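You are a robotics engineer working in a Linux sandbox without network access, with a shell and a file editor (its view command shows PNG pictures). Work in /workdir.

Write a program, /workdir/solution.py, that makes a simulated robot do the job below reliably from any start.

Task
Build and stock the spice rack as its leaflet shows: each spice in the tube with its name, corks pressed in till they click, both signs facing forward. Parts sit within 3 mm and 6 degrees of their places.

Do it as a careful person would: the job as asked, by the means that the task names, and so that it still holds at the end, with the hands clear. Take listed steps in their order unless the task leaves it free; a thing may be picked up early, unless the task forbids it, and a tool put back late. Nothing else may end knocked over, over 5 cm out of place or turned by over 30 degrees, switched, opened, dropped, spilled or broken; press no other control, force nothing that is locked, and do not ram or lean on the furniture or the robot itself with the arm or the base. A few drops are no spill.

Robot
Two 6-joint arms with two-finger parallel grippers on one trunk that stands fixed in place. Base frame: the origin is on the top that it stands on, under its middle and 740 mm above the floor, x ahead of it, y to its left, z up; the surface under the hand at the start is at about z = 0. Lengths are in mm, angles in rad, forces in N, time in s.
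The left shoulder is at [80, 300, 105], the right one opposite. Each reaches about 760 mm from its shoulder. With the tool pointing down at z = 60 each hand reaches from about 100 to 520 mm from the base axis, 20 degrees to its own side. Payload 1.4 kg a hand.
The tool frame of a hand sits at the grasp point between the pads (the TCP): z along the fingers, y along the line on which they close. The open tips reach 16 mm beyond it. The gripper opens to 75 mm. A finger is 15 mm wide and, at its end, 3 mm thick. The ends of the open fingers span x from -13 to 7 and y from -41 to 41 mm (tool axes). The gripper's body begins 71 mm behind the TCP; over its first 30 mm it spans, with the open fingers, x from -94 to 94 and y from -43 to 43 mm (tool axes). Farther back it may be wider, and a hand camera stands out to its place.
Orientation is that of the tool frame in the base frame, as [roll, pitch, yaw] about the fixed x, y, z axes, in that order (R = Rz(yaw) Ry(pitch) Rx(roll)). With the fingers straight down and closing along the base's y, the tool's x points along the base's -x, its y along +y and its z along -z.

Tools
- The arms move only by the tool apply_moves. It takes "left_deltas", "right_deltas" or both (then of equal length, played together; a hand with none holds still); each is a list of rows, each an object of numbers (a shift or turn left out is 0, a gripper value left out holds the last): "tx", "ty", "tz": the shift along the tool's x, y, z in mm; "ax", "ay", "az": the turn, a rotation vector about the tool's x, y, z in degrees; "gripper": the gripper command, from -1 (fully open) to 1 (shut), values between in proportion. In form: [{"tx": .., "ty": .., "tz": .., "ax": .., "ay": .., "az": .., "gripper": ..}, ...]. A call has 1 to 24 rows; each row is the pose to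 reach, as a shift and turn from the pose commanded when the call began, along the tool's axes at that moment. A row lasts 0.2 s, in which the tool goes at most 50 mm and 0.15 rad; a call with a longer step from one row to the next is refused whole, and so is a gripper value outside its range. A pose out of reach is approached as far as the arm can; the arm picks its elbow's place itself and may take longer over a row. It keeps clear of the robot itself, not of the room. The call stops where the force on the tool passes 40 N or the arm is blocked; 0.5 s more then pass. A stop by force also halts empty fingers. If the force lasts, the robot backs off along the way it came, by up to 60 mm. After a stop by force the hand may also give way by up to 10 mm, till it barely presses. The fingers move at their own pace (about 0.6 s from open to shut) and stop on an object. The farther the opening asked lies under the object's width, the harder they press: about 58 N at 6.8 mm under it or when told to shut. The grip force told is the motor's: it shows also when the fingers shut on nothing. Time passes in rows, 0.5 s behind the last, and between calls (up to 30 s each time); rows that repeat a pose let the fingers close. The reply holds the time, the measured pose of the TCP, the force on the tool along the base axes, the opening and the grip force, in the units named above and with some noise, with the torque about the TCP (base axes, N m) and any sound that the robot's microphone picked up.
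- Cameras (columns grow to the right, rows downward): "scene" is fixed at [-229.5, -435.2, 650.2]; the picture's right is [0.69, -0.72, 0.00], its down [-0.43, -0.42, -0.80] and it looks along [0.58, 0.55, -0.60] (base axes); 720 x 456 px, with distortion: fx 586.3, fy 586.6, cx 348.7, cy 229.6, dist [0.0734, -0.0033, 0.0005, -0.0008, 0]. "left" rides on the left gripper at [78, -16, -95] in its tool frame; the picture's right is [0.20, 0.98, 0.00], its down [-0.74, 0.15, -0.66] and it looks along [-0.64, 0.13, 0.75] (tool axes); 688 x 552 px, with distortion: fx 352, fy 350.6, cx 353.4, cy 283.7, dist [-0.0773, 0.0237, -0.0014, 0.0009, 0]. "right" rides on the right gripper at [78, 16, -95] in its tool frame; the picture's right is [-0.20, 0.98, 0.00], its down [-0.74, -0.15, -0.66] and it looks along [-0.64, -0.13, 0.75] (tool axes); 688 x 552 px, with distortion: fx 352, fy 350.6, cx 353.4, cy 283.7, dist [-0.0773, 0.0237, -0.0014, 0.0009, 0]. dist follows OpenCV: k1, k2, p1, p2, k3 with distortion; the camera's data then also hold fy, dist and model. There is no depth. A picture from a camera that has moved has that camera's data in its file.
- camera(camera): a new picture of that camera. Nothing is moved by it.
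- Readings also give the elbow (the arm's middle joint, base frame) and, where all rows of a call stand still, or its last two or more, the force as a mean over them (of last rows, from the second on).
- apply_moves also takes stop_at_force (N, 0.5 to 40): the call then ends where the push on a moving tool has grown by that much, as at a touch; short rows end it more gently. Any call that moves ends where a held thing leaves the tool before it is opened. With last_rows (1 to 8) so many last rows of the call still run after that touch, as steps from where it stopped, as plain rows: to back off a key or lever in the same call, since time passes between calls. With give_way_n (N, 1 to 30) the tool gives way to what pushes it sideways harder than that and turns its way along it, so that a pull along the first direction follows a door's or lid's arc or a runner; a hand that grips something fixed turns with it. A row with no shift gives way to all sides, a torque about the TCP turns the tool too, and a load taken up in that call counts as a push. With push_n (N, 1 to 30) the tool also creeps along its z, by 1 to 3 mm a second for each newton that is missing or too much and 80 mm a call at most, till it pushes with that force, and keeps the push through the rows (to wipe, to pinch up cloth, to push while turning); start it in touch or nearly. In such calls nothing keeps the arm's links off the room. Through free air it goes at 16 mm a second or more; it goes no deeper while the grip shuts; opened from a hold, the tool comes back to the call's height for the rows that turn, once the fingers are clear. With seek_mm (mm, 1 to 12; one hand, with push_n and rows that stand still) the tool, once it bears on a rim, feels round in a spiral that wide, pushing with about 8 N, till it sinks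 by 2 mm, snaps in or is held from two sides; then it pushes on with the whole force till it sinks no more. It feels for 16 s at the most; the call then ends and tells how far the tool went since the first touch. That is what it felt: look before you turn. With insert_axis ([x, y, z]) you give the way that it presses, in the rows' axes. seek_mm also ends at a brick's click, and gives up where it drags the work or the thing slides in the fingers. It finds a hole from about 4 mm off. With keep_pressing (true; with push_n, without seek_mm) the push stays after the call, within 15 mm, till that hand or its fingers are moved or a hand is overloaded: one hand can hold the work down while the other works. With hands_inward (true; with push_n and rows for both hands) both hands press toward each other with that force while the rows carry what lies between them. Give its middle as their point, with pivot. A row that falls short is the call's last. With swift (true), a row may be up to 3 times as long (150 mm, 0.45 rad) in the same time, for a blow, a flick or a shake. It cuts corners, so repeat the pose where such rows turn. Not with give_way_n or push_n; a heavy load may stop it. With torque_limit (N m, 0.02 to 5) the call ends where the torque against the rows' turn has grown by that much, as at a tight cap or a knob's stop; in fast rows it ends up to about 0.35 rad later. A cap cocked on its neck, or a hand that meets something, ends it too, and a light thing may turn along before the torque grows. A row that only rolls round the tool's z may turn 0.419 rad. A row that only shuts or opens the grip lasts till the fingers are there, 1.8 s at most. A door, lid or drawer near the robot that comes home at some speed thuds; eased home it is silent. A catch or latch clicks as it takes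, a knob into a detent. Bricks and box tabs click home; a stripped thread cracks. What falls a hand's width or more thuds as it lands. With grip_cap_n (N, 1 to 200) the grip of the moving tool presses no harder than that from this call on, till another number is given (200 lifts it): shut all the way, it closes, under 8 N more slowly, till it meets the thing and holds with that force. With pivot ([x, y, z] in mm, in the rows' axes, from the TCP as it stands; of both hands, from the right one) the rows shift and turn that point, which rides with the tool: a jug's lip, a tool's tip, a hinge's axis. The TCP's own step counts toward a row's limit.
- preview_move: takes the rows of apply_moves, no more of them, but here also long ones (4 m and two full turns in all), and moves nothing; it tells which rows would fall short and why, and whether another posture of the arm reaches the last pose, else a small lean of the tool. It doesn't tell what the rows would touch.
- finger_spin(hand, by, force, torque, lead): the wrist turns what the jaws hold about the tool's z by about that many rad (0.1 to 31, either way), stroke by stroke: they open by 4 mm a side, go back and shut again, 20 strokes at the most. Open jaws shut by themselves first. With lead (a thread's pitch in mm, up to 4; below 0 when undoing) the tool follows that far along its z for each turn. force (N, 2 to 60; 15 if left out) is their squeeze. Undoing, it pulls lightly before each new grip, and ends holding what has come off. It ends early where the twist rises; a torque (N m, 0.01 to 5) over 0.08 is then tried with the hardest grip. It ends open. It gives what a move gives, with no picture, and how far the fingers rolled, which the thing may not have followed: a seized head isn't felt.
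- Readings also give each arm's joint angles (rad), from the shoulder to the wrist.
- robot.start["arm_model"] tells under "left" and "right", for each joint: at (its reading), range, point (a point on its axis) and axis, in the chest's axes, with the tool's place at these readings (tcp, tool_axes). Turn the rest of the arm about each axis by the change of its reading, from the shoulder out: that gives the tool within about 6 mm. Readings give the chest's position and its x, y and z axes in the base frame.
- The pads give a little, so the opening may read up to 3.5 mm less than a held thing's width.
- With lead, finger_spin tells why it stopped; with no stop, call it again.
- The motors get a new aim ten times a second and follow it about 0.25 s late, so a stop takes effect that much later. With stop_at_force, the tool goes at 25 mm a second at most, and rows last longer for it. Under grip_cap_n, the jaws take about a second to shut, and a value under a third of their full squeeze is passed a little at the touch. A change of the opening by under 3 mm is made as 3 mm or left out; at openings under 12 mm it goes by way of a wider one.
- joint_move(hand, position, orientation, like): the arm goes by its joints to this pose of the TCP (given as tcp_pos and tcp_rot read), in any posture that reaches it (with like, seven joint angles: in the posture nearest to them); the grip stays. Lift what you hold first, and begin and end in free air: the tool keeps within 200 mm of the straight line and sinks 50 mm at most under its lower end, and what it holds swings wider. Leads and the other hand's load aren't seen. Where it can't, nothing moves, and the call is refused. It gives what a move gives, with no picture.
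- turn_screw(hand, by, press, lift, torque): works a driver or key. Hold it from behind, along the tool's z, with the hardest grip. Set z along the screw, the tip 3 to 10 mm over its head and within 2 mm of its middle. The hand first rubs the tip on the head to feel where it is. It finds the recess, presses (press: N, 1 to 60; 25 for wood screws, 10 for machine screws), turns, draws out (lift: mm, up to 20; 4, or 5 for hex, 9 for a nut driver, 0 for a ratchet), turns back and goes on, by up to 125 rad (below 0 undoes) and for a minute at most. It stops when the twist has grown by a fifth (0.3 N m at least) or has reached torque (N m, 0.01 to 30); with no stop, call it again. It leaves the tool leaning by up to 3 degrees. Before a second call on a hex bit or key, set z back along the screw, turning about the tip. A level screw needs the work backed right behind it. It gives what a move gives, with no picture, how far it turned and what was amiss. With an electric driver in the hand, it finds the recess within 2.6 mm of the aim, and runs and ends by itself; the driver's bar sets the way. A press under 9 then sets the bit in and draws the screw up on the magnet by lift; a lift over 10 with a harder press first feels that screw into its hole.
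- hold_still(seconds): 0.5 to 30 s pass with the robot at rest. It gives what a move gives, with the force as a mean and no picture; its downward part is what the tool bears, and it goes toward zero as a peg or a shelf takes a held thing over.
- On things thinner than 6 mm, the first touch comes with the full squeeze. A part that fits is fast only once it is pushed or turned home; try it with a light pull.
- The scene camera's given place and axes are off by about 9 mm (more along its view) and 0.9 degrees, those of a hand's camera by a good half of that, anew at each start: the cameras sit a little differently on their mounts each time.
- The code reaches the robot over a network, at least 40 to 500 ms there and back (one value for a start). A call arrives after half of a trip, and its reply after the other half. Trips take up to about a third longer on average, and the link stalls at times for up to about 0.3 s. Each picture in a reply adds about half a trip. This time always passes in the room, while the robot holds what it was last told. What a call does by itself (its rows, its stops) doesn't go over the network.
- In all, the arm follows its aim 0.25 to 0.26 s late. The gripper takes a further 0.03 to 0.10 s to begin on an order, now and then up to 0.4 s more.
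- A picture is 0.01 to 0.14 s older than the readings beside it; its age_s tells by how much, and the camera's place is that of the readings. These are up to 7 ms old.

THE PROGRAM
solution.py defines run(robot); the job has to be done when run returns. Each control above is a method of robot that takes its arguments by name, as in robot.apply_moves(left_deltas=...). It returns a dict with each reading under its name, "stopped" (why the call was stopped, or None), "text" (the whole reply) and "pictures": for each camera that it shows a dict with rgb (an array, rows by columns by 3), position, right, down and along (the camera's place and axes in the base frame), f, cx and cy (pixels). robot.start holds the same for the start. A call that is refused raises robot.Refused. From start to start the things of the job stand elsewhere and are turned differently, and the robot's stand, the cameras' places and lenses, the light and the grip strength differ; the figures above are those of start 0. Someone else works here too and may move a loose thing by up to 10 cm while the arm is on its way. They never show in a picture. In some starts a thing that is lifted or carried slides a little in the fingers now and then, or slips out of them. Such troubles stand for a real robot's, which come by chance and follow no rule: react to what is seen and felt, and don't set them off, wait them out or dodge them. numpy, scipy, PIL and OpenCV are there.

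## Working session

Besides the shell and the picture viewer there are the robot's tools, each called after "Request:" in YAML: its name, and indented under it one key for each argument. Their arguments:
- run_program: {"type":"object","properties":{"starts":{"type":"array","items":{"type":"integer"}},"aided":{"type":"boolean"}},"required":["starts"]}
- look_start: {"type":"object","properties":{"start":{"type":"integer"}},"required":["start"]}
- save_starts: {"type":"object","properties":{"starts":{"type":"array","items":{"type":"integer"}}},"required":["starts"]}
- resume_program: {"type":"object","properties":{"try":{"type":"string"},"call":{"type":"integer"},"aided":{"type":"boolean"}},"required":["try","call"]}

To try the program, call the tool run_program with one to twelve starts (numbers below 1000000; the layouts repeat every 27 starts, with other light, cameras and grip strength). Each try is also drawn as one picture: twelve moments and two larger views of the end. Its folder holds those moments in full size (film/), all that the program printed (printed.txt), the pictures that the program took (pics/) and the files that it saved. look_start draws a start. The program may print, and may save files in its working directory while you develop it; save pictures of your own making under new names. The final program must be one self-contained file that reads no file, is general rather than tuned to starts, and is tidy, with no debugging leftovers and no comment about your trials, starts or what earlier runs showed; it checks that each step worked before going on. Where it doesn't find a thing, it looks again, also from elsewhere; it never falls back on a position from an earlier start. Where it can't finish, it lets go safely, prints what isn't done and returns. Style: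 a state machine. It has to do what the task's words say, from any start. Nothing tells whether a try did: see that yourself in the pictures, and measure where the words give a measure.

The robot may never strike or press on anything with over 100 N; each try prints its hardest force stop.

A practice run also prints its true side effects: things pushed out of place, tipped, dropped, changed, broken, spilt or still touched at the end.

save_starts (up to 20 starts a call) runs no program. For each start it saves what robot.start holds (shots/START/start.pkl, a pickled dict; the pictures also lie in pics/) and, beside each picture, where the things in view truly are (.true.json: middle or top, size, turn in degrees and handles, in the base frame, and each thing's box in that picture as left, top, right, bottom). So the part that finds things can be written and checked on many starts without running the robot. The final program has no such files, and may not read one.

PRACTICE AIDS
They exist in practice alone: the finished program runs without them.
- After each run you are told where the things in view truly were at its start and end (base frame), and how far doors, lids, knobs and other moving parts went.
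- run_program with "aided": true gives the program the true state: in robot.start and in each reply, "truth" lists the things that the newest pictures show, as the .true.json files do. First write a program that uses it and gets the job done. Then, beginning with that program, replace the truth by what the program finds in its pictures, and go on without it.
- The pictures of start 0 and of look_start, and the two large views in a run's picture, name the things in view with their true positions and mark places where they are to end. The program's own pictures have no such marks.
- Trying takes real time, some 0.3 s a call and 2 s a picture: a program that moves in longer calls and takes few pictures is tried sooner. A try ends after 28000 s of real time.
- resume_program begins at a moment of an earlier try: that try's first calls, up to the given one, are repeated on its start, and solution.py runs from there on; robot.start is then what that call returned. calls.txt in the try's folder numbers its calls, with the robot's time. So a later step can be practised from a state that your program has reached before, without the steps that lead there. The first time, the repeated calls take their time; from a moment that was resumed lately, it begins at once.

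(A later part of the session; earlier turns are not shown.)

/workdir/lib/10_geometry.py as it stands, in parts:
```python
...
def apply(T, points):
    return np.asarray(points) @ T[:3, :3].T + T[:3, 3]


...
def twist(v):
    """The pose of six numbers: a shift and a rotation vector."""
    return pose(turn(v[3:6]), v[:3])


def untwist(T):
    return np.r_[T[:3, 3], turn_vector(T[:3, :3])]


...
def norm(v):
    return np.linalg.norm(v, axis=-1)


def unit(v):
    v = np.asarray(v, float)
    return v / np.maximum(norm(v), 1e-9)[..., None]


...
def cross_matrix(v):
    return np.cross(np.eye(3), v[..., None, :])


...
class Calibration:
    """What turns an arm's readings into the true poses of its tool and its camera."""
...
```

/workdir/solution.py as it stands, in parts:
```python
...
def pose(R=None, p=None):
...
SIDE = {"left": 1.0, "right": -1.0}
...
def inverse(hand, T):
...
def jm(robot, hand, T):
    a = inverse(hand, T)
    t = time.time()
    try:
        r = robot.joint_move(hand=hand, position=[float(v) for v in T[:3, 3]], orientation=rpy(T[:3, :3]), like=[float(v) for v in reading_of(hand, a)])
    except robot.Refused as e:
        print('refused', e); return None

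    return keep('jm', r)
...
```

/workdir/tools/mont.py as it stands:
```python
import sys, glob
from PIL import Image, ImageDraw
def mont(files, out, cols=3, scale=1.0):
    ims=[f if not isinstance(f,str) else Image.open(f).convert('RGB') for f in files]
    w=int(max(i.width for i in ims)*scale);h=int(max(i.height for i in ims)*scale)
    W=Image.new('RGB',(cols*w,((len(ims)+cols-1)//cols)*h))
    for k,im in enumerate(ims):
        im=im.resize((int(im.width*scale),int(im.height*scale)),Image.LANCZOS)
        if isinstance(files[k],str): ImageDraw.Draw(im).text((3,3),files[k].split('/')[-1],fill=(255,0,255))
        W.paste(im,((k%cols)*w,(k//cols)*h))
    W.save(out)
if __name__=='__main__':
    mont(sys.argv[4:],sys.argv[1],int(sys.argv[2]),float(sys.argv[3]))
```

View /workdir/view/a.png

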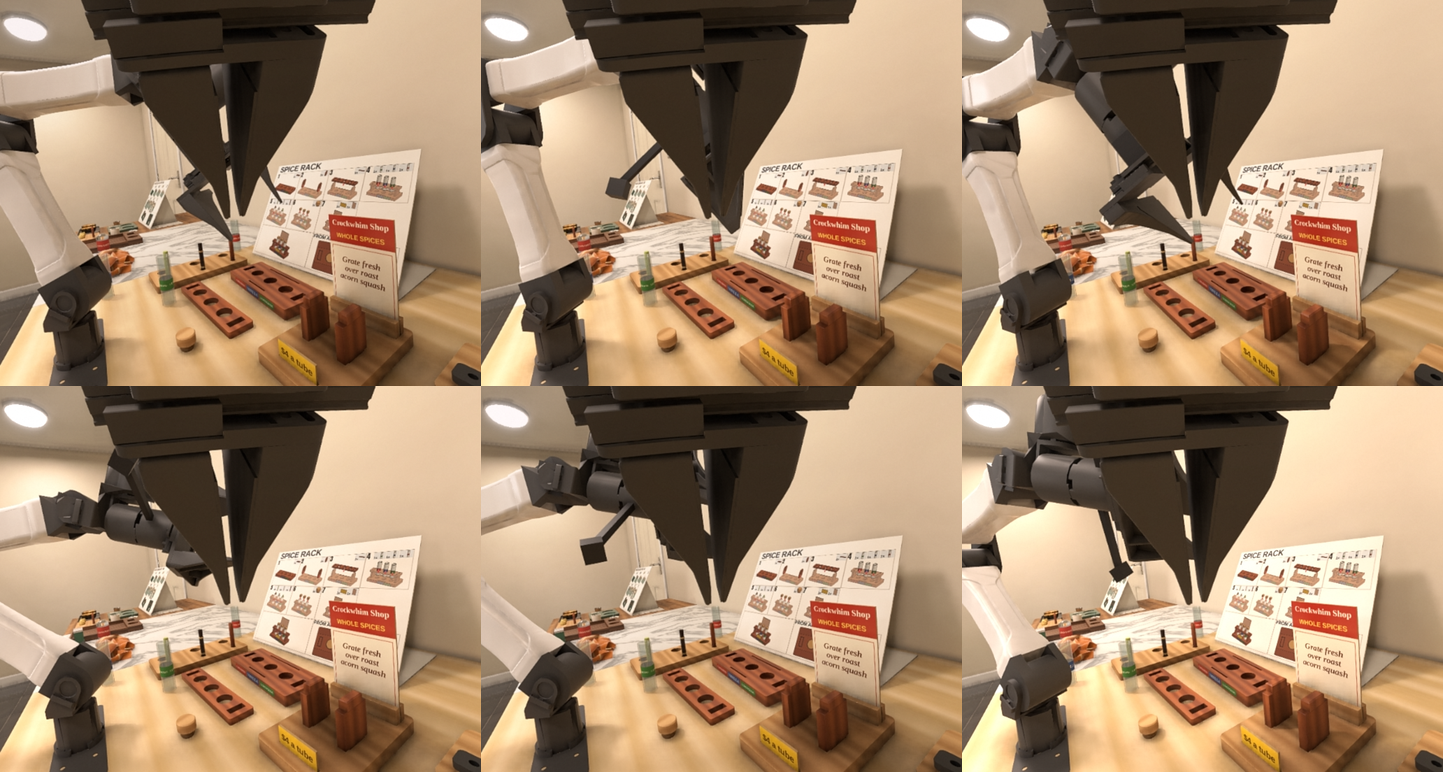

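```bash
cd /workdir; cat > lib/20_hand.py <<'EOF'

# ---------------------------------------------------------------------------------------------
# The shape of a hand, in tool axes
# ---------------------------------------------------------------------------------------------

OPEN = 75.0
FINGER_TIP = 16.0


def prism(*slices):
    """The corners of a convex piece, from rectangles given as (z, x0, x1, y0, y1)."""
    return np.array([(x, y, z) for z, x0, x1, y0, y1 in slices for x in (x0, x1) for y in (y0, y1)], float)


FINGER_PIECES = (prism((16, -8, 5.5, 0, 3), (-12, -31, 5.5, 0, 7.7)),
                 prism((-12, -31, 5.5, 0, 7.7), (-38, -55, 5.5, 0, 18.6), (-58, -80, 5.5, 0, 27)),
                 prism((-58, -80, 5.5, 0, 27), (-72, -94, 5.5, 0, 31), (-82, -94, 5.5, 0, 31)))
PALM_PIECES = (prism((-70, -94, 6, -43, 43), (-104, -94, 6, -43, 43)),
               prism((-104, -75, -13, -31, 31), (-170, -75, -13, -31, 31)))
FINGER_LINES = {"tip": ((5.06, 3.0, 14.8), (5.27, 6.9, -7.9)), "flank": ((5.32, 9.0, -15.3), (5.39, 22.5, -47.7)),
                "back": ((-13.2, -0.2, 7.5), (-50.5, 2.3, -33.4)), "end": ((3.9, 0.9, 16.0), (4.3, 2.1, 16.0))}


def finger_points(points, gap, side):
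    return (np.asarray(points) + [0, gap / 2, 0]) * [1, side, 1]


def finger_outline(hand, gap):
    """Samples of those edges of the fingers that their own camera sees against the background."""
    samples = []
    for side in (-1, 1):
        for name, (a, b) in FINGER_LINES.items():
            if name == "back" and gap < (60 if side * SIDE[hand] < 0 else 30):
                continue
            samples.append(line(finger_points(a, gap, side), finger_points(b, gap, side), X, X, 2.0))
    return np.vstack(samples)

EOF
cat > lib/40_vision.py <<'EOF'

# ---------------------------------------------------------------------------------------------
# Pictures and edge fitting
# ---------------------------------------------------------------------------------------------

ORIENTATIONS = 8


def told_pose(data):
    u, _, v = np.linalg.svd(np.c_[data["right"], data["down"], data["along"]])
    return pose(u @ v, data["position"])


def sample(image, uv):
    uv = np.asarray(uv, np.float32)
    flat = uv.reshape(-1, 2)
    padded = np.resize(flat, (len(flat) // 512 + 1, 512, 2))
    out = cv2.remap(image, padded, None, cv2.INTER_LINEAR, borderMode=cv2.BORDER_REPLICATE)
    return out.reshape((-1,) + image.shape[2:])[:len(flat)].reshape(uv.shape[:-1] + image.shape[2:])


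class Picture:
    """A picture from a hand camera, with the joint angles and the opening that it was taken at."""

    def __init__(self, data, calibration, gap):
        self.rgb = np.ascontiguousarray(data["rgb"], np.uint8)
        self.focal = np.array([data["f"], data.get("fy", data["f"])], float)
        self.centre = np.array([data["cx"], data["cy"]], float)
        self.dist = np.array(data.get("dist", np.zeros(5)), float)
        self.calibration = calibration
        self.hand = calibration.hand
        self.gap = gap
        self.q = inverse(self.hand, told_pose(data) @ inv(calibration.told_mount))
        self.T = calibration.camera(self.q)
        self.smooth = cv2.GaussianBlur(self.rgb.astype(np.float32), (0, 0), 0.8)
        self.clear = None
        self.strength = {}

    def pixels(self, c):
        """The pixels of points given in the camera's frame."""
        n = np.clip(c[..., :2] / np.maximum(c[..., 2:], 1.0), -3, 3)
        x, y = n[..., 0], n[..., 1]
        k1, k2, p1, p2, k3 = self.dist
        r2 = x * x + y * y
        gain = 1 + r2 * (k1 + r2 * (k2 + r2 * k3))
        bent = np.stack([x * gain + 2 * p1 * x * y + p2 * (r2 + 2 * x * x),
                         y * gain + 2 * p2 * x * y + p1 * (r2 + 2 * y * y)], -1)
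        return np.where(c[..., 2:] > 1.0, bent * self.focal + self.centre, -1e3)

    def project(self, points):
        return self.pixels((points - self.T[:3, 3]) @ self.T[:3, :3])

    def rays(self, uv):
        K = np.array([[self.focal[0], 0, self.centre[0]], [0, self.focal[1], self.centre[1]], [0, 0, 1]])
        return cv2.undistortPoints(np.asarray(uv, float)[:, None], K, self.dist)[:, 0]

    def index(self, uv):
        h, w = self.rgb.shape[:2]
        return np.clip(uv[..., 1] + 0.5, 0, h - 1).astype(int), np.clip(uv[..., 0] + 0.5, 0, w - 1).astype(int)

    def clear_mask(self):
        """Where the picture isn't covered by the hand that took it."""
        if self.clear is None:
            covered = np.zeros(self.rgb.shape[:2], np.uint8)
            fingers = [finger_points(p, self.gap, side) for p in FINGER_PIECES for side in (-1, 1)]
            for piece in fingers + list(PALM_PIECES):
                cloud = np.vstack([piece, (piece[:, None] + piece).reshape(-1, 3) / 2])
                uv = self.pixels(apply(inv(self.calibration.mount), cloud))
                cv2.fillConvexPoly(covered, cv2.convexHull(np.rint(uv[uv[:, 0] != -1e3]).astype(np.int32)), 1)
            covered[[0, -1]] = covered[:, [0, -1]] = 1
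            self.clear = cv2.dilate(covered, np.ones((9, 9), np.uint8)) == 0
        return self.clear

    def shows(self, uv):
        return self.clear_mask()[self.index(uv)]

    def edge_strength(self, slack):
        """For each orientation, how clear an edge runs within so many pixels, from 0 to 255."""
        if slack not in self.strength:
            gx, gy = (cv2.Sobel(self.smooth, -1, *d, scale=1 / 8) for d in ((1, 0), (0, 1)))
            xx, xy, yy = (gx * gx).sum(2), (gx * gy).sum(2), (gy * gy).sum(2)
            level = 0.03 * (self.smooth.mean(2) + 30)
            angles = np.arange(ORIENTATIONS) * math.pi / ORIENTATIONS
            across = [np.sqrt(np.abs(float(s * s) * xx - float(2 * s * c) * xy + float(c * c) * yy))
                      for s, c in zip(np.sin(angles), np.cos(angles))]
            disc = cv2.getStructuringElement(cv2.MORPH_ELLIPSE, (2 * slack + 1, 2 * slack + 1))
            maps = []
            for k in range(ORIENTATIONS):
                e = (np.maximum(across[k] - 1.5 * across[k - ORIENTATIONS // 2], 0) / level) ** 2
                maps.append(cv2.GaussianBlur(cv2.dilate((255 * e / (1 + e)).astype(np.uint8), disc), (0, 0), 0.3 + slack / 2))
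            self.strength[slack] = np.stack(maps)
        return self.strength[slack]

    def edge_score(self, c, along, slack):
        """How clear the edges are at samples that are given in the camera's frame."""
        uv = self.pixels(c)
        d = along[..., :2] * c[..., 2:] - c[..., :2] * along[..., 2:]
        k = np.rint(np.arctan2(d[..., 1], d[..., 0]) * ORIENTATIONS / math.pi).astype(int) % ORIENTATIONS
        return self.edge_strength(slack)[(k, *self.index(uv))] / 255.0, uv

    def nearest_edges(self, uv, normal, reach):
        """For each pixel: the offset along its normal of the best edge near it, and that edge's weight."""
        d = np.arange(-reach - 1.5, reach + 1.6, 0.5)
        sideways = np.array([-1.5, 0, 1.5])[:, None, None, None] * (normal[:, ::-1] * [1, -1])[:, None]
        profile = sample(self.smooth, uv[:, None] + d[:, None] * normal[:, None] + sideways).mean(0)
        slope = norm(profile[:, 4:] - profile[:, :-4]) / (0.04 * (profile[:, 2:-2].mean(2) + 30))
        left, mid, right = slope[:, :-2], slope[:, 1:-1], slope[:, 2:]
        d = d[3:-3]
        merit = np.where((mid >= left) & (mid > right), mid / (mid + 4), 0) * np.exp(-(d / reach) ** 2)
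        best = np.arange(len(uv)), merit.argmax(1)
        bend = np.minimum(left[best] - 2 * mid[best] + right[best], -1e-6)
        offset = d[best[1]] + np.clip(0.25 * (left[best] - right[best]) / bend, -0.25, 0.25)
        return offset, np.where(merit[best] > 0, mid[best] ** 2 / (mid[best] ** 2 + 1), 0)


@dataclass
class Fit:
    x: np.ndarray
    support: float
    count: int
    information: np.ndarray


def edge_terms(picture, edges, to_camera, x, reach):
    """The misses of edge samples in pixels, their weights and their slopes with respect to x."""
    T = to_camera(x)
    uv = picture.pixels(apply(T, edges[:, :3]))
    tangent = unit(picture.pixels(apply(T, edges[:, :3] + 0.1 * edges[:, 3:6])) - uv)
    normal = tangent[:, ::-1] * [1, -1]
    slopes = [((picture.pixels(apply(to_camera(x + 1e-4 * e), edges[:, :3])) - uv) * normal).sum(1) / 1e-4
              for e in np.eye(len(x))]
    return *picture.nearest_edges(uv, normal, reach), np.array(slopes).T


def fit_edges(views, x, reaches=(4, 3, 2, 2), mean=0.0):
    """Fits x, in units of its prior's spread, to views given as (picture, edges, x -> pose in the camera)."""
    views = [view for view in views if len(view[1])]
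    if not views:
        return Fit(x, 0.0, 0, np.eye(len(x)))
    for reach in reaches:
        miss, weight, J = map(np.concatenate, zip(*(edge_terms(*view, x, reach) for view in views)))
        step = np.zeros(len(x))
        for _ in range(6):
            w = 0.5 * weight / (1 + ((miss - J @ step) / (0.35 * reach)) ** 2) ** 2
            H = (J.T * w) @ J + np.eye(len(x))
            step = np.linalg.solve(H, J.T @ (w * miss) - (x - mean))
        x = x + step
    return Fit(x, float(np.mean(weight * np.exp(-((miss - J @ step) / 1.2) ** 2))), len(miss), H)


def search_edges(views, size, slacks, tries=600):
    """A random search for the x of fit_edges, which narrows round by round."""
    rng = np.random.default_rng(size)
    views = [view for view in views if len(view[1])]
    mean, cov, best = np.zeros(size), 1.5 * np.eye(size), np.zeros(size)
    for slack in slacks:
        xs = np.vstack([best, rng.multivariate_normal(mean, cov, tries)])
        score = -0.3 * (xs ** 2).sum(1)
        for picture, edges, to_camera in views:
            few = edges[::len(edges) // 120 + 1]
            Ts = np.array([to_camera(x) for x in xs])
            R = Ts[:, :3, :3].transpose(0, 2, 1)
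            score += picture.edge_score(few[:, :3] @ R + Ts[:, None, :3, 3], few[:, 3:6] @ R, slack)[0].sum(1)
        elite = xs[np.argsort(-score)[:tries // 25]]
        best, mean, cov = elite[0], elite.mean(0), 1.5 * np.cov(elite.T) + 0.03 * cov
    return best

EOF
cat > lib/50_calibrate.py <<'EOF'

# ---------------------------------------------------------------------------------------------
# Self-calibration
# ---------------------------------------------------------------------------------------------

MOUNT_SPREAD = np.array([4, 4, 6, 0.5 * DEG, 0.5 * DEG, 0.5 * DEG])
FITTED_MOUNT_SPREAD = np.array([0.3, 0.3, 0.3, 0.15 * DEG, 0.15 * DEG, 0.15 * DEG])
OFFSET_SPREAD = np.array([1, 1, 1, 3, 3, 3]) * DEG
PICTURE_SPREAD = np.array([0.35, 0.35, 0.35, 0.1 * DEG, 0.1 * DEG, 0.1 * DEG])


def fit_mount(calibration, pictures):
    """Finds where a camera sits on its hand, from the outline of the fingers. Returns the fit's support."""
    def to_camera(x):
        return inv(calibration.told_mount @ twist(x * MOUNT_SPREAD))

    views = [(p, finger_outline(p.hand, p.gap), to_camera) for p in pictures]
    fit = fit_edges(views, search_edges(views, 6, (14, 14, 8, 8, 4, 4)), (8, 6, 4, 3, 2, 2))
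    calibration.mount = inv(to_camera(fit.x))
    return fit.support


def feature_tracks(pictures):
    """Features seen in three or more pictures, as rows of picture number, track number and ray."""
    sift = cv2.SIFT_create(1400, contrastThreshold=0.02, enable_precise_upscale=True)
    features = []
    for p in pictures:
        mask = cv2.erode(p.clear_mask().astype(np.uint8), np.ones((9, 9), np.uint8))
        keys, looks = sift.detectAndCompute(cv2.cvtColor(p.rgb, cv2.COLOR_RGB2GRAY), mask)
        if len(keys) < 20:
            features.append(None)
        else:
            features.append((p.rays([k.pt for k in keys]), np.sqrt(looks / looks.sum(1, keepdims=True))))
    track_of = {}
    for (i, a), (j, b) in itertools.combinations([f for f in enumerate(features) if f[1] is not None], 2):
        likeness = a[1] @ b[1].T
        first = likeness.argmax(1)
        top = np.sqrt(np.maximum(2 + 2 * np.partition(-likeness, 1, axis=1)[:, :2], 0))
        m = np.flatnonzero((top[:, 0] < 0.75 * top[:, 1]) & (likeness.argmax(0)[first] == np.arange(len(first))))
        m = m[rays_meet(pictures[i].T, a[0][m], pictures[j].T, b[0][first[m]])]
        if len(m) < 12:
            continue
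        _, good = cv2.findEssentialMat(a[0][m], b[0][first[m]], np.eye(3), cv2.RANSAC, 0.999, 0.003, 300)
        if good is None or good.sum() < 10:
            continue
        for k in m[good[:, 0] > 0]:
            one, other = track_of.setdefault((i, k), {i: k}), track_of.setdefault((j, first[k]), {j: first[k]})
            if not one.keys() & other.keys():
                one.update(other)
                track_of.update({key: one for key in other.items()})
    tracks = [t for t in {id(t): t for t in track_of.values()}.values() if len(t) >= 3]
    return np.array([(i, n, *features[i][0][k]) for n, t in enumerate(tracks) for i, k in t.items()]).reshape(-1, 4)


def world_rays(R, rays):
    return unit((R @ np.c_[rays, np.ones(len(rays))][:, :, None])[:, :, 0])


def rays_meet(A, a, B, b):
    """Which pairs of rays could meet, given how roughly the uncalibrated cameras are known."""
    u, v, base = world_rays(A[:3, :3], a), world_rays(B[:3, :3], b), unit(B[:3, 3] - A[:3, 3])
    return (np.abs(np.cross(u, v) @ base) < 0.25) & ((u - v) @ base > -0.2)


class Bundle:
    """Fits the arms' joint offsets, the cameras' poses and the features' places together."""

    def __init__(self, pictures):
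        self.pictures = pictures
        self.calibrations = list({p.hand: p.calibration for p in pictures}.values())
        self.mounts = [c.mount for c in self.calibrations]
        self.arm_spread = np.r_[OFFSET_SPREAD, FITTED_MOUNT_SPREAD]
        self.x = np.zeros(12 * len(self.calibrations) + 6 * len(pictures))
        rows = feature_tracks(pictures)
        self.seen_in, self.track, self.ray = rows[:, 0].astype(int), rows[:, 1].astype(int), rows[:, 2:]
        self.points = None
        self.miss = np.zeros(0)

    def camera(self, n, x):
        p = self.pictures[n]
        k = self.calibrations.index(p.calibration)
        arm = x[12 * k:12 * k + 12] * self.arm_spread
        p.calibration.offsets, p.calibration.mount = arm[:6], self.mounts[k] @ twist(arm[6:])
        return p.calibration.camera(p.q) @ twist(x[self.columns(n)[12:]] * PICTURE_SPREAD)

    def columns(self, n):
        k = self.calibrations.index(self.pictures[n].calibration)
        return np.r_[12 * k + np.arange(12), 12 * len(self.calibrations) + 6 * n + np.arange(6)]

    def linearise(self):
        """Brings the pictures' poses up to date, and returns their slopes with respect to x."""
        G = np.zeros((len(self.pictures), 6, len(self.x)))
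        for n, p in enumerate(self.pictures):
            moved = [self.camera(n, self.x + 1e-3 * (np.arange(len(self.x)) == k)) for k in self.columns(n)]
            p.T = self.camera(n, self.x)
            G[n][:, self.columns(n)] = np.array([untwist(inv(p.T) @ T) for T in moved]).T / 1e-3
        return G.reshape(-1, len(self.x))

    def triangulate(self, Ts, weight):
        d = world_rays(Ts[:, :3, :3], self.ray)
        M = (np.eye(3) - d[:, :, None] * d[:, None, :]) * weight[:, None, None]
        A, b = np.zeros((self.track.max() + 1, 3, 3)), np.zeros((self.track.max() + 1, 3, 1))
        np.add.at(A, self.track, M)
        np.add.at(b, self.track, M @ Ts[:, :3, 3:])
        return np.linalg.solve(A + 1e-9 * np.eye(3), b)[:, :, 0]

    def feature_terms(self, tolerance, afresh):
        """The features' normal equations in the cameras' poses, and how to move the features after a step."""
        Ts = np.array([p.T for p in self.pictures])[self.seen_in]
        if afresh:
            self.points = self.triangulate(Ts, np.ones(len(Ts)))
        c = ((self.points[self.track] - Ts[:, :3, 3])[:, None] @ Ts[:, :3, :3])[:, 0]
        depth, focal = np.maximum(c[:, 2:], 20), self.pictures[0].focal[0]
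        r = (c[:, :2] / depth - self.ray) * focal
        self.miss = norm(r) + 1e3 * (c[:, 2] < 60)
        w = (1 / (tolerance ** 2 + self.miss ** 2) * (c[:, 2] > 60))[:, None, None]
        P = np.concatenate([np.tile(np.eye(2), (len(c), 1, 1)), -(c[:, :2] / depth)[:, :, None]], 2) * (focal / depth)[:, None]
        Jp, Jc = P @ Ts[:, :3, :3].transpose(0, 2, 1), np.concatenate([-P, P @ cross_matrix(c)], 2)
        wp, wc = (Jp * w).transpose(0, 2, 1), (Jc * w).transpose(0, 2, 1)
        n, m = len(self.pictures), len(self.points)
        V, U, W = np.zeros((m, 3, 3)), np.zeros((n, 6, 6)), np.zeros((m, n, 6, 3))
        gp, gc = np.zeros((m, 3, 1)), np.zeros((n, 6, 1))
        np.add.at(V, self.track, wp @ Jp)
        np.add.at(gp, self.track, wp @ r[:, :, None])
        np.add.at(U, self.seen_in, wc @ Jc)
        np.add.at(gc, self.seen_in, wc @ r[:, :, None])
        W[self.track, self.seen_in] = wc @ Jp
        W, self.point_cov = W.reshape(m, 6 * n, 3), np.linalg.inv(V + 1e-6 * np.eye(3))
        WV = W @ self.point_cov
        H = -np.tensordot(WV, W, ((0, 2), (0, 2)))
        H.reshape(n, 6, n, 6)[np.arange(n), :, np.arange(n)] += U
        return H, gc.ravel() - (WV @ gp).sum(0)[:, 0], lambda step: -(self.point_cov @ gp)[:, :, 0] - step @ WV

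    def solve(self, tolerances, flat_terms=None):
        for tolerance in tolerances:
            G = self.linearise()
            H, g, point_step = self.feature_terms(tolerance, tolerance > 4)
            for more_H, more_g in flat_terms() if flat_terms else ():
                H, g = H + more_H, g + more_g
            step = -np.linalg.solve(G.T @ H @ G + np.eye(len(self.x)), G.T @ g + self.x)
            self.x += step
            self.points += point_step(G @ step)
        self.linearise()
        for p in self.pictures:
            p.clear = None

    def sure_points(self):
        """The features whose places are well known."""
        good = np.bincount(self.track, self.miss < 1.0)
        return self.points[(good >= 3) & (np.trace(self.point_cov, axis1=1, axis2=2) < 25)]

EOF
cat > lib/30_shapes.py <<'EOF'


def line(a, b, face, other_face, step=4.0):
    a, b = np.array(a, float), np.array(b, float)
    n = max(1, round(norm(b - a) / step))
    points = a + ((np.arange(n) + 0.5) / n)[:, None] * (b - a)
    return np.c_[points, np.tile(np.r_[unit(b - a), face, other_face], (n, 1))]
EOF
cat > tools/build.sh <<'EOF'
#!/bin/bash
cd /workdir; cat lib/*.py > tools/lib_all.py; [ "$1" = sol ] && cp tools/lib_all.py solution.py; true
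EOF
chmod +x tools/build.sh; tools/build.sh
cat > tools/dev.py <<'EOF'
import sys,pickle,glob,time,warnings,os
sys.path.insert(0,'/workdir/tools')
from lib_all import *
import lib_all
from PIL import Image
from mont import mont
np.set_printoptions(precision=2,suppress=True,linewidth=170)
def load(run): return pickle.load(open(f'/workdir/runs/{run}/log.pkl','rb'))
def tcp(r,h): return pose(Rotation.from_euler('xyz',r[h+'_tcp_rot']).as_matrix(), r[h+'_tcp_pos'])
def shots(run):
    out=[];last=None
    for tag,r in load(run):
        if 'left_tcp_pos' in r: last=r
        for c,p in r['pictures'].items(): out.append((c,p,last,r))
    return out
def truth(run):
    d={}
    for tag,r in load(run):
        for t in r.get('truth',[]) or []: d[(t['name'],tuple(t['centre']))]=t
    return list(d.values())
RUNS=sorted((r.split('/')[-1] for r in glob.glob('/workdir/runs/006_*')),key=lambda r:int(r.split('start')[1]))
def calibrated(run,verbose=False):
    S=shots(run);cal={}
    f=f'/workdir/runs/{run}/cal.pkl'
    if os.path.exists(f) and not verbose:
        cal,b,Ts=pickle.load(open(f,'rb'))
        b.pictures=[Picture(s[1],cal[s[0]],s[2][s[0]+'_finger_gap']) for s in S[9:] if s[0]!='scene']
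        for p,T in zip(b.pictures,Ts): p.T=T
        return cal,b
    for h in SIDE:
        M=[untwist(inv(tcp(s[2],h))@told_pose(s[1])) for s in S if s[0]==h];cal[h]=Calibration(h,twist(np.mean(M,0)))
        t=time.time();sup=fit_mount(cal[h],[Picture(s[1],cal[h],s[2][h+'_finger_gap']) for s in S[3:9] if s[0]==h])
        if verbose: print(run,h,'%.2f %.1fs'%(sup,time.time()-t),untwist(inv(cal[h].told_mount)@cal[h].mount)*[1,1,1,57.3,57.3,57.3])
    P=[Picture(s[1],cal[s[0]],s[2][s[0]+'_finger_gap']) for s in S[9:] if s[0]!='scene']
    t=time.time();b=Bundle(P);t1=time.time();b.solve((30,20,10,6,3,2,1,.7,.6,.6))
    if verbose:
        pts=b.sure_points();tb=pts[(abs(pts[:,2])<7)&(pts[:,1]>330)]
        print('  %.1f+%.1fs'%(t1-t,time.time()-t1),len(b.points),len(pts),'inl %.2f'%(b.miss<1).mean(),'min/pic',np.sort(np.bincount(b.seen_in,b.miss<1))[:3],'nudge %.2f'%b.x[24:].std(),'table',len(tb),np.percentile(tb[:,2],[25,50,75]) if len(tb) else 0)
        for k in (0,1): print('    ',b.x[12*k:12*k+6]*OFFSET_SPREAD/DEG,b.x[12*k+6:12*k+12]*FITTED_MOUNT_SPREAD*[1,1,1,57.3,57.3,57.3])
    b.pictures=None;pickle.dump((cal,b,[p.T for p in P]),open(f,'wb'));b.pictures=P
    return cal,b
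EOF
python3 - <<'EOF'
import sys; sys.path.insert(0,'tools')
from dev import *
for run in RUNS[:4]: cal,b=calibrated(run,True)
ims=[]
for p in [b.pictures[0],b.pictures[-1]]+[Picture(s[1],cal[s[0]],75) for s in shots(run)[3:4]]:
    im=p.rgb.copy();im[~p.clear_mask()]//=2;im[~p.clear_mask(),2]+=80;ims.append(Image.fromarray(im))
mont(ims,'view/a.png',3,0.7)
EOF
```

```text
006_start0 left 0.94 0.8s [-0.95 -1.92 -8.64  0.47 -0.3   0.31]
006_start0 right 0.95 0.7s [ 3.75  5.95 -9.6  -0.15  0.44  0.17]
  3.9+1.0s 912 754 inl 0.89 min/pic [ 9. 18. 53.] nudge 0.80 table 263 [-3.74 -1.91 -0.78]
     [-1.61  0.73 -1.31 -0.44 -0.35 -0.81] [ 0.14 -0.53 -0.7  -0.21  0.07 -0.01]
     [-0.84 -0.09  0.34  2.3   1.65 -2.76] [-0.02 -0.63 -0.1  -0.15 -0.01 -0.02]
006_start1 left 0.94 0.8s [-0.04  3.09  0.98  0.37  0.29 -0.44]
006_start1 right 0.95 0.8s [ 1.69 -4.67 -1.3   0.11  0.24 -0.35]
  4.3+0.9s 851 677 inl 0.87 min/pic [ 0. 50. 77.] nudge 0.79 table 153 [3.91 4.78 5.36]
     [ 2.6  -0.65  0.45  4.64  2.3  -0.28] [ 0.02  0.01 -0.31 -0.52 -0.01 -0.01]
     [ 1.03  0.25 -1.04  1.5  -1.62  2.94] [ 0.02 -0.07 -0.33 -0.31 -0.09 -0.1 ]
006_start2 left 0.93 0.7s [-1.49 -1.32  3.4   0.44 -0.02 -0.48]
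006_start2 right 0.94 0.8s [-4.49 -2.62 -0.96  0.35  0.25  0.07]
  4.3+1.0s 919 743 inl 0.87 min/pic [11. 31. 58.] nudge 0.70 table 191 [-5.08 -3.75 -2.85]
     [ 0.86  0.26 -0.31  0.66  3.26 -2.34] [ 0.1  -0.44 -0.52 -0.38  0.06  0.01]
     [-0.02 -0.   -0.11  1.31  1.21 -4.48] [ 0.01 -0.36 -0.22 -0.39  0.02 -0.04]
006_start3 left 0.95 0.8s [-1.85  1.45  1.58  0.62 -0.24  0.07]
006_start3 right 0.94 0.8s [ 0.81 -3.   13.32  0.68  0.42 -0.13]
  4.2+1.0s 1095 866 inl 0.85 min/pic [ 0.  0. 19.] nudge 1.40 table 63 [3.6  4.72 5.81]
     [-4.6   0.67 -2.4  -2.45 -3.86  1.2 ] [-0.01 -0.38 -0.81 -0.41  0.02  0.06]
     [-3.44 -1.    2.3   3.29  0.76  1.2 ] [ 0.33 -0.49 -0.16 -0.23  0.11 -0.15]
```

View /workdir/view/a.png

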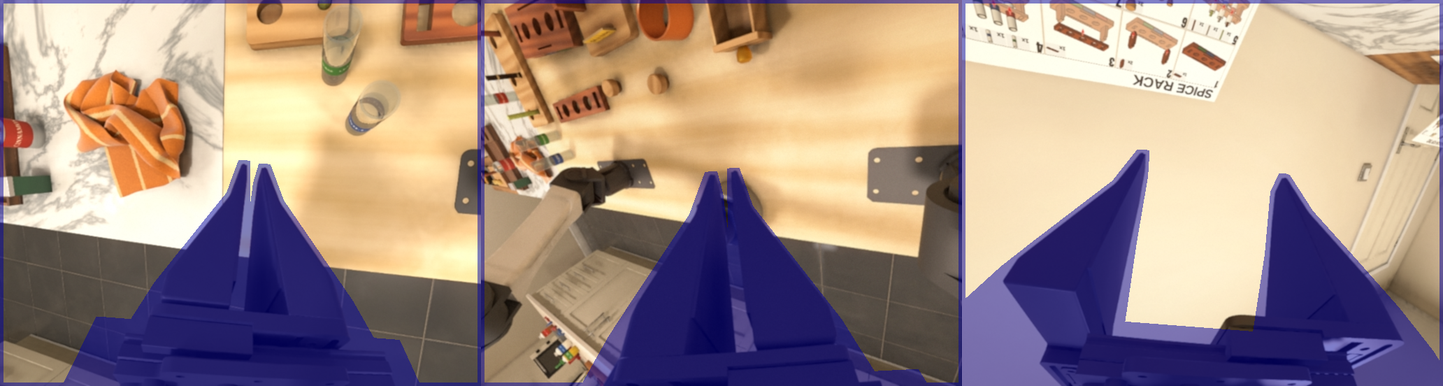

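```bash
cd /workdir && ls -la . lib tools src runs && wc -l lib/*.py tools/*.py
```

```text
.:
total 52
drwxr-xr-x 10 agent agent 4096 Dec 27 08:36 .
drwxr-xr-x 22 root  root  4096 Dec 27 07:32 ..
drwxr-xr-x  2 agent agent 4096 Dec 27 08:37 lib
drwxr-xr-x  2 agent agent 4096 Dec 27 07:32 pics
drwxr-xr-x 20 agent agent 4096 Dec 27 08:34 runs
drwxr-xr-x 29 agent agent 4096 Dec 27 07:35 shots
-rw-r--r--  1 agent agent 5341 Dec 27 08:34 solution.py
drwxr-xr-x  2 agent agent 4096 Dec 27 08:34 src
drwxr-xr-x  3 agent agent 4096 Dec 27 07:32 start0
drwxr-xr-x  2 agent agent 4096 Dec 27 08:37 tools
drwxr-xr-x  2 agent agent 4096 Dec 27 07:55 view

lib:
total 44
drwxr-xr-x  2 agent agent 4096 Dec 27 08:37 .
drwxr-xr-x 10 agent agent 4096 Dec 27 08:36 ..
-rw-r--r--  1 agent agent 5936 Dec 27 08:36 10_geometry.py
-rw-r--r--  1 agent agent 1684 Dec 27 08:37 20_hand.py
-rw-r--r--  1 agent agent  281 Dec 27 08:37 30_shapes.py
-rw-r--r--  1 agent agent 8323 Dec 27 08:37 40_vision.py
-rw-r--r--  1 agent agent 7859 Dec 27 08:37 50_calibrate.py

runs:
total 80
drwxr-xr-x 20 agent agent 4096 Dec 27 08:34 .
drwxr-xr-x 10 agent agent 4096 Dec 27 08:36 ..
drwxr-xr-x  3 agent agent 4096 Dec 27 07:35 003_start19
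drwxr-xr-x  4 agent agent 4096 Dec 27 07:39 004_start0
drwxr-xr-x  4 agent agent 4096 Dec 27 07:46 005_start0
drwxr-xr-x  4 agent agent 4096 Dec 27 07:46 005_start13
drwxr-xr-x  4 agent agent 4096 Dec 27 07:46 005_start24
drwxr-xr-x  4 agent agent 4096 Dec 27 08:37 006_start0
drwxr-xr-x  4 agent agent 4096 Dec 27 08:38 006_start1
drwxr-xr-x  4 agent agent 4096 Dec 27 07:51 006_start11
drwxr-xr-x  4 agent agent 4096 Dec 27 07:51 006_start13
drwxr-xr-x  4 agent agent 4096 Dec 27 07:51 006_start16
drwxr-xr-x  4 agent agent 4096 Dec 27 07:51 006_start19
drwxr-xr-x  4 agent agent 4096 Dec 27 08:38 006_start2
drwxr-xr-x  4 agent agent 4096 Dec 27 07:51 006_start21
drwxr-xr-x  4 agent agent 4096 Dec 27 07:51 006_start23
drwxr-xr-x  4 agent agent 4096 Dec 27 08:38 006_start3
drwxr-xr-x  4 agent agent 4096 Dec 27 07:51 006_start6
drwxr-xr-x  4 agent agent 4096 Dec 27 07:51 006_start9
drwxr-xr-x  4 agent agent 4096 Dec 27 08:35 007_start11

src:
total 32
drwxr-xr-x  2 agent agent 4096 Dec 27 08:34 .
drwxr-xr-x 10 agent agent 4096 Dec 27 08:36 ..
-rw-r--r--  1 agent agent 2300 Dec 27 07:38 kin.py
-rw-r--r--  1 agent agent 1180 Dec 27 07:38 p1.py
-rw-r--r--  1 agent agent 1454 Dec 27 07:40 p2.py
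-rw-r--r--  1 agent agent 2173 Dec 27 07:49 p3.py
-rw-r--r--  1 agent agent 2185 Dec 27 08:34 p4.py
-rw-r--r--  1 agent agent 1148 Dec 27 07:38 probe_head.py

tools:
total 80
drwxr-xr-x  2 agent agent  4096 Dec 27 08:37 .
drwxr-xr-x 10 agent agent  4096 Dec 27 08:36 ..
-rw-r--r--  1 agent agent  2365 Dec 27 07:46 align.py
-rwxr-xr-x  1 agent agent   114 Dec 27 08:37 build.sh
-rw-r--r--  1 agent agent  2041 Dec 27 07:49 design.py
-rw-r--r--  1 agent agent  2335 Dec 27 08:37 dev.py
-rw-r--r--  1 agent agent  4465 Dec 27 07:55 fing.py
-rw-r--r--  1 agent agent  1918 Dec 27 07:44 fitk.py
-rw-r--r--  1 agent agent   771 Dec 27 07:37 kin0.py
-rw-r--r--  1 agent agent   476 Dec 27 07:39 lg.py
-rw-r--r--  1 agent agent 24083 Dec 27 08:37 lib_all.py
-rw-r--r--  1 agent agent   697 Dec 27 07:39 mont.py
-rw-r--r--  1 agent agent  4512 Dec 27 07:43 sfm.py
  195 lib/10_geometry.py
   37 lib/20_hand.py
    7 lib/30_shapes.py
  167 lib/40_vision.py
  151 lib/50_calibrate.py
   35 tools/align.py
   32 tools/design.py
   41 tools/dev.py
   61 tools/fing.py
   29 tools/fitk.py
   16 tools/kin0.py
   12 tools/lg.py
  557 tools/lib_all.py
   13 tools/mont.py
   72 tools/sfm.py
 1425 total
```

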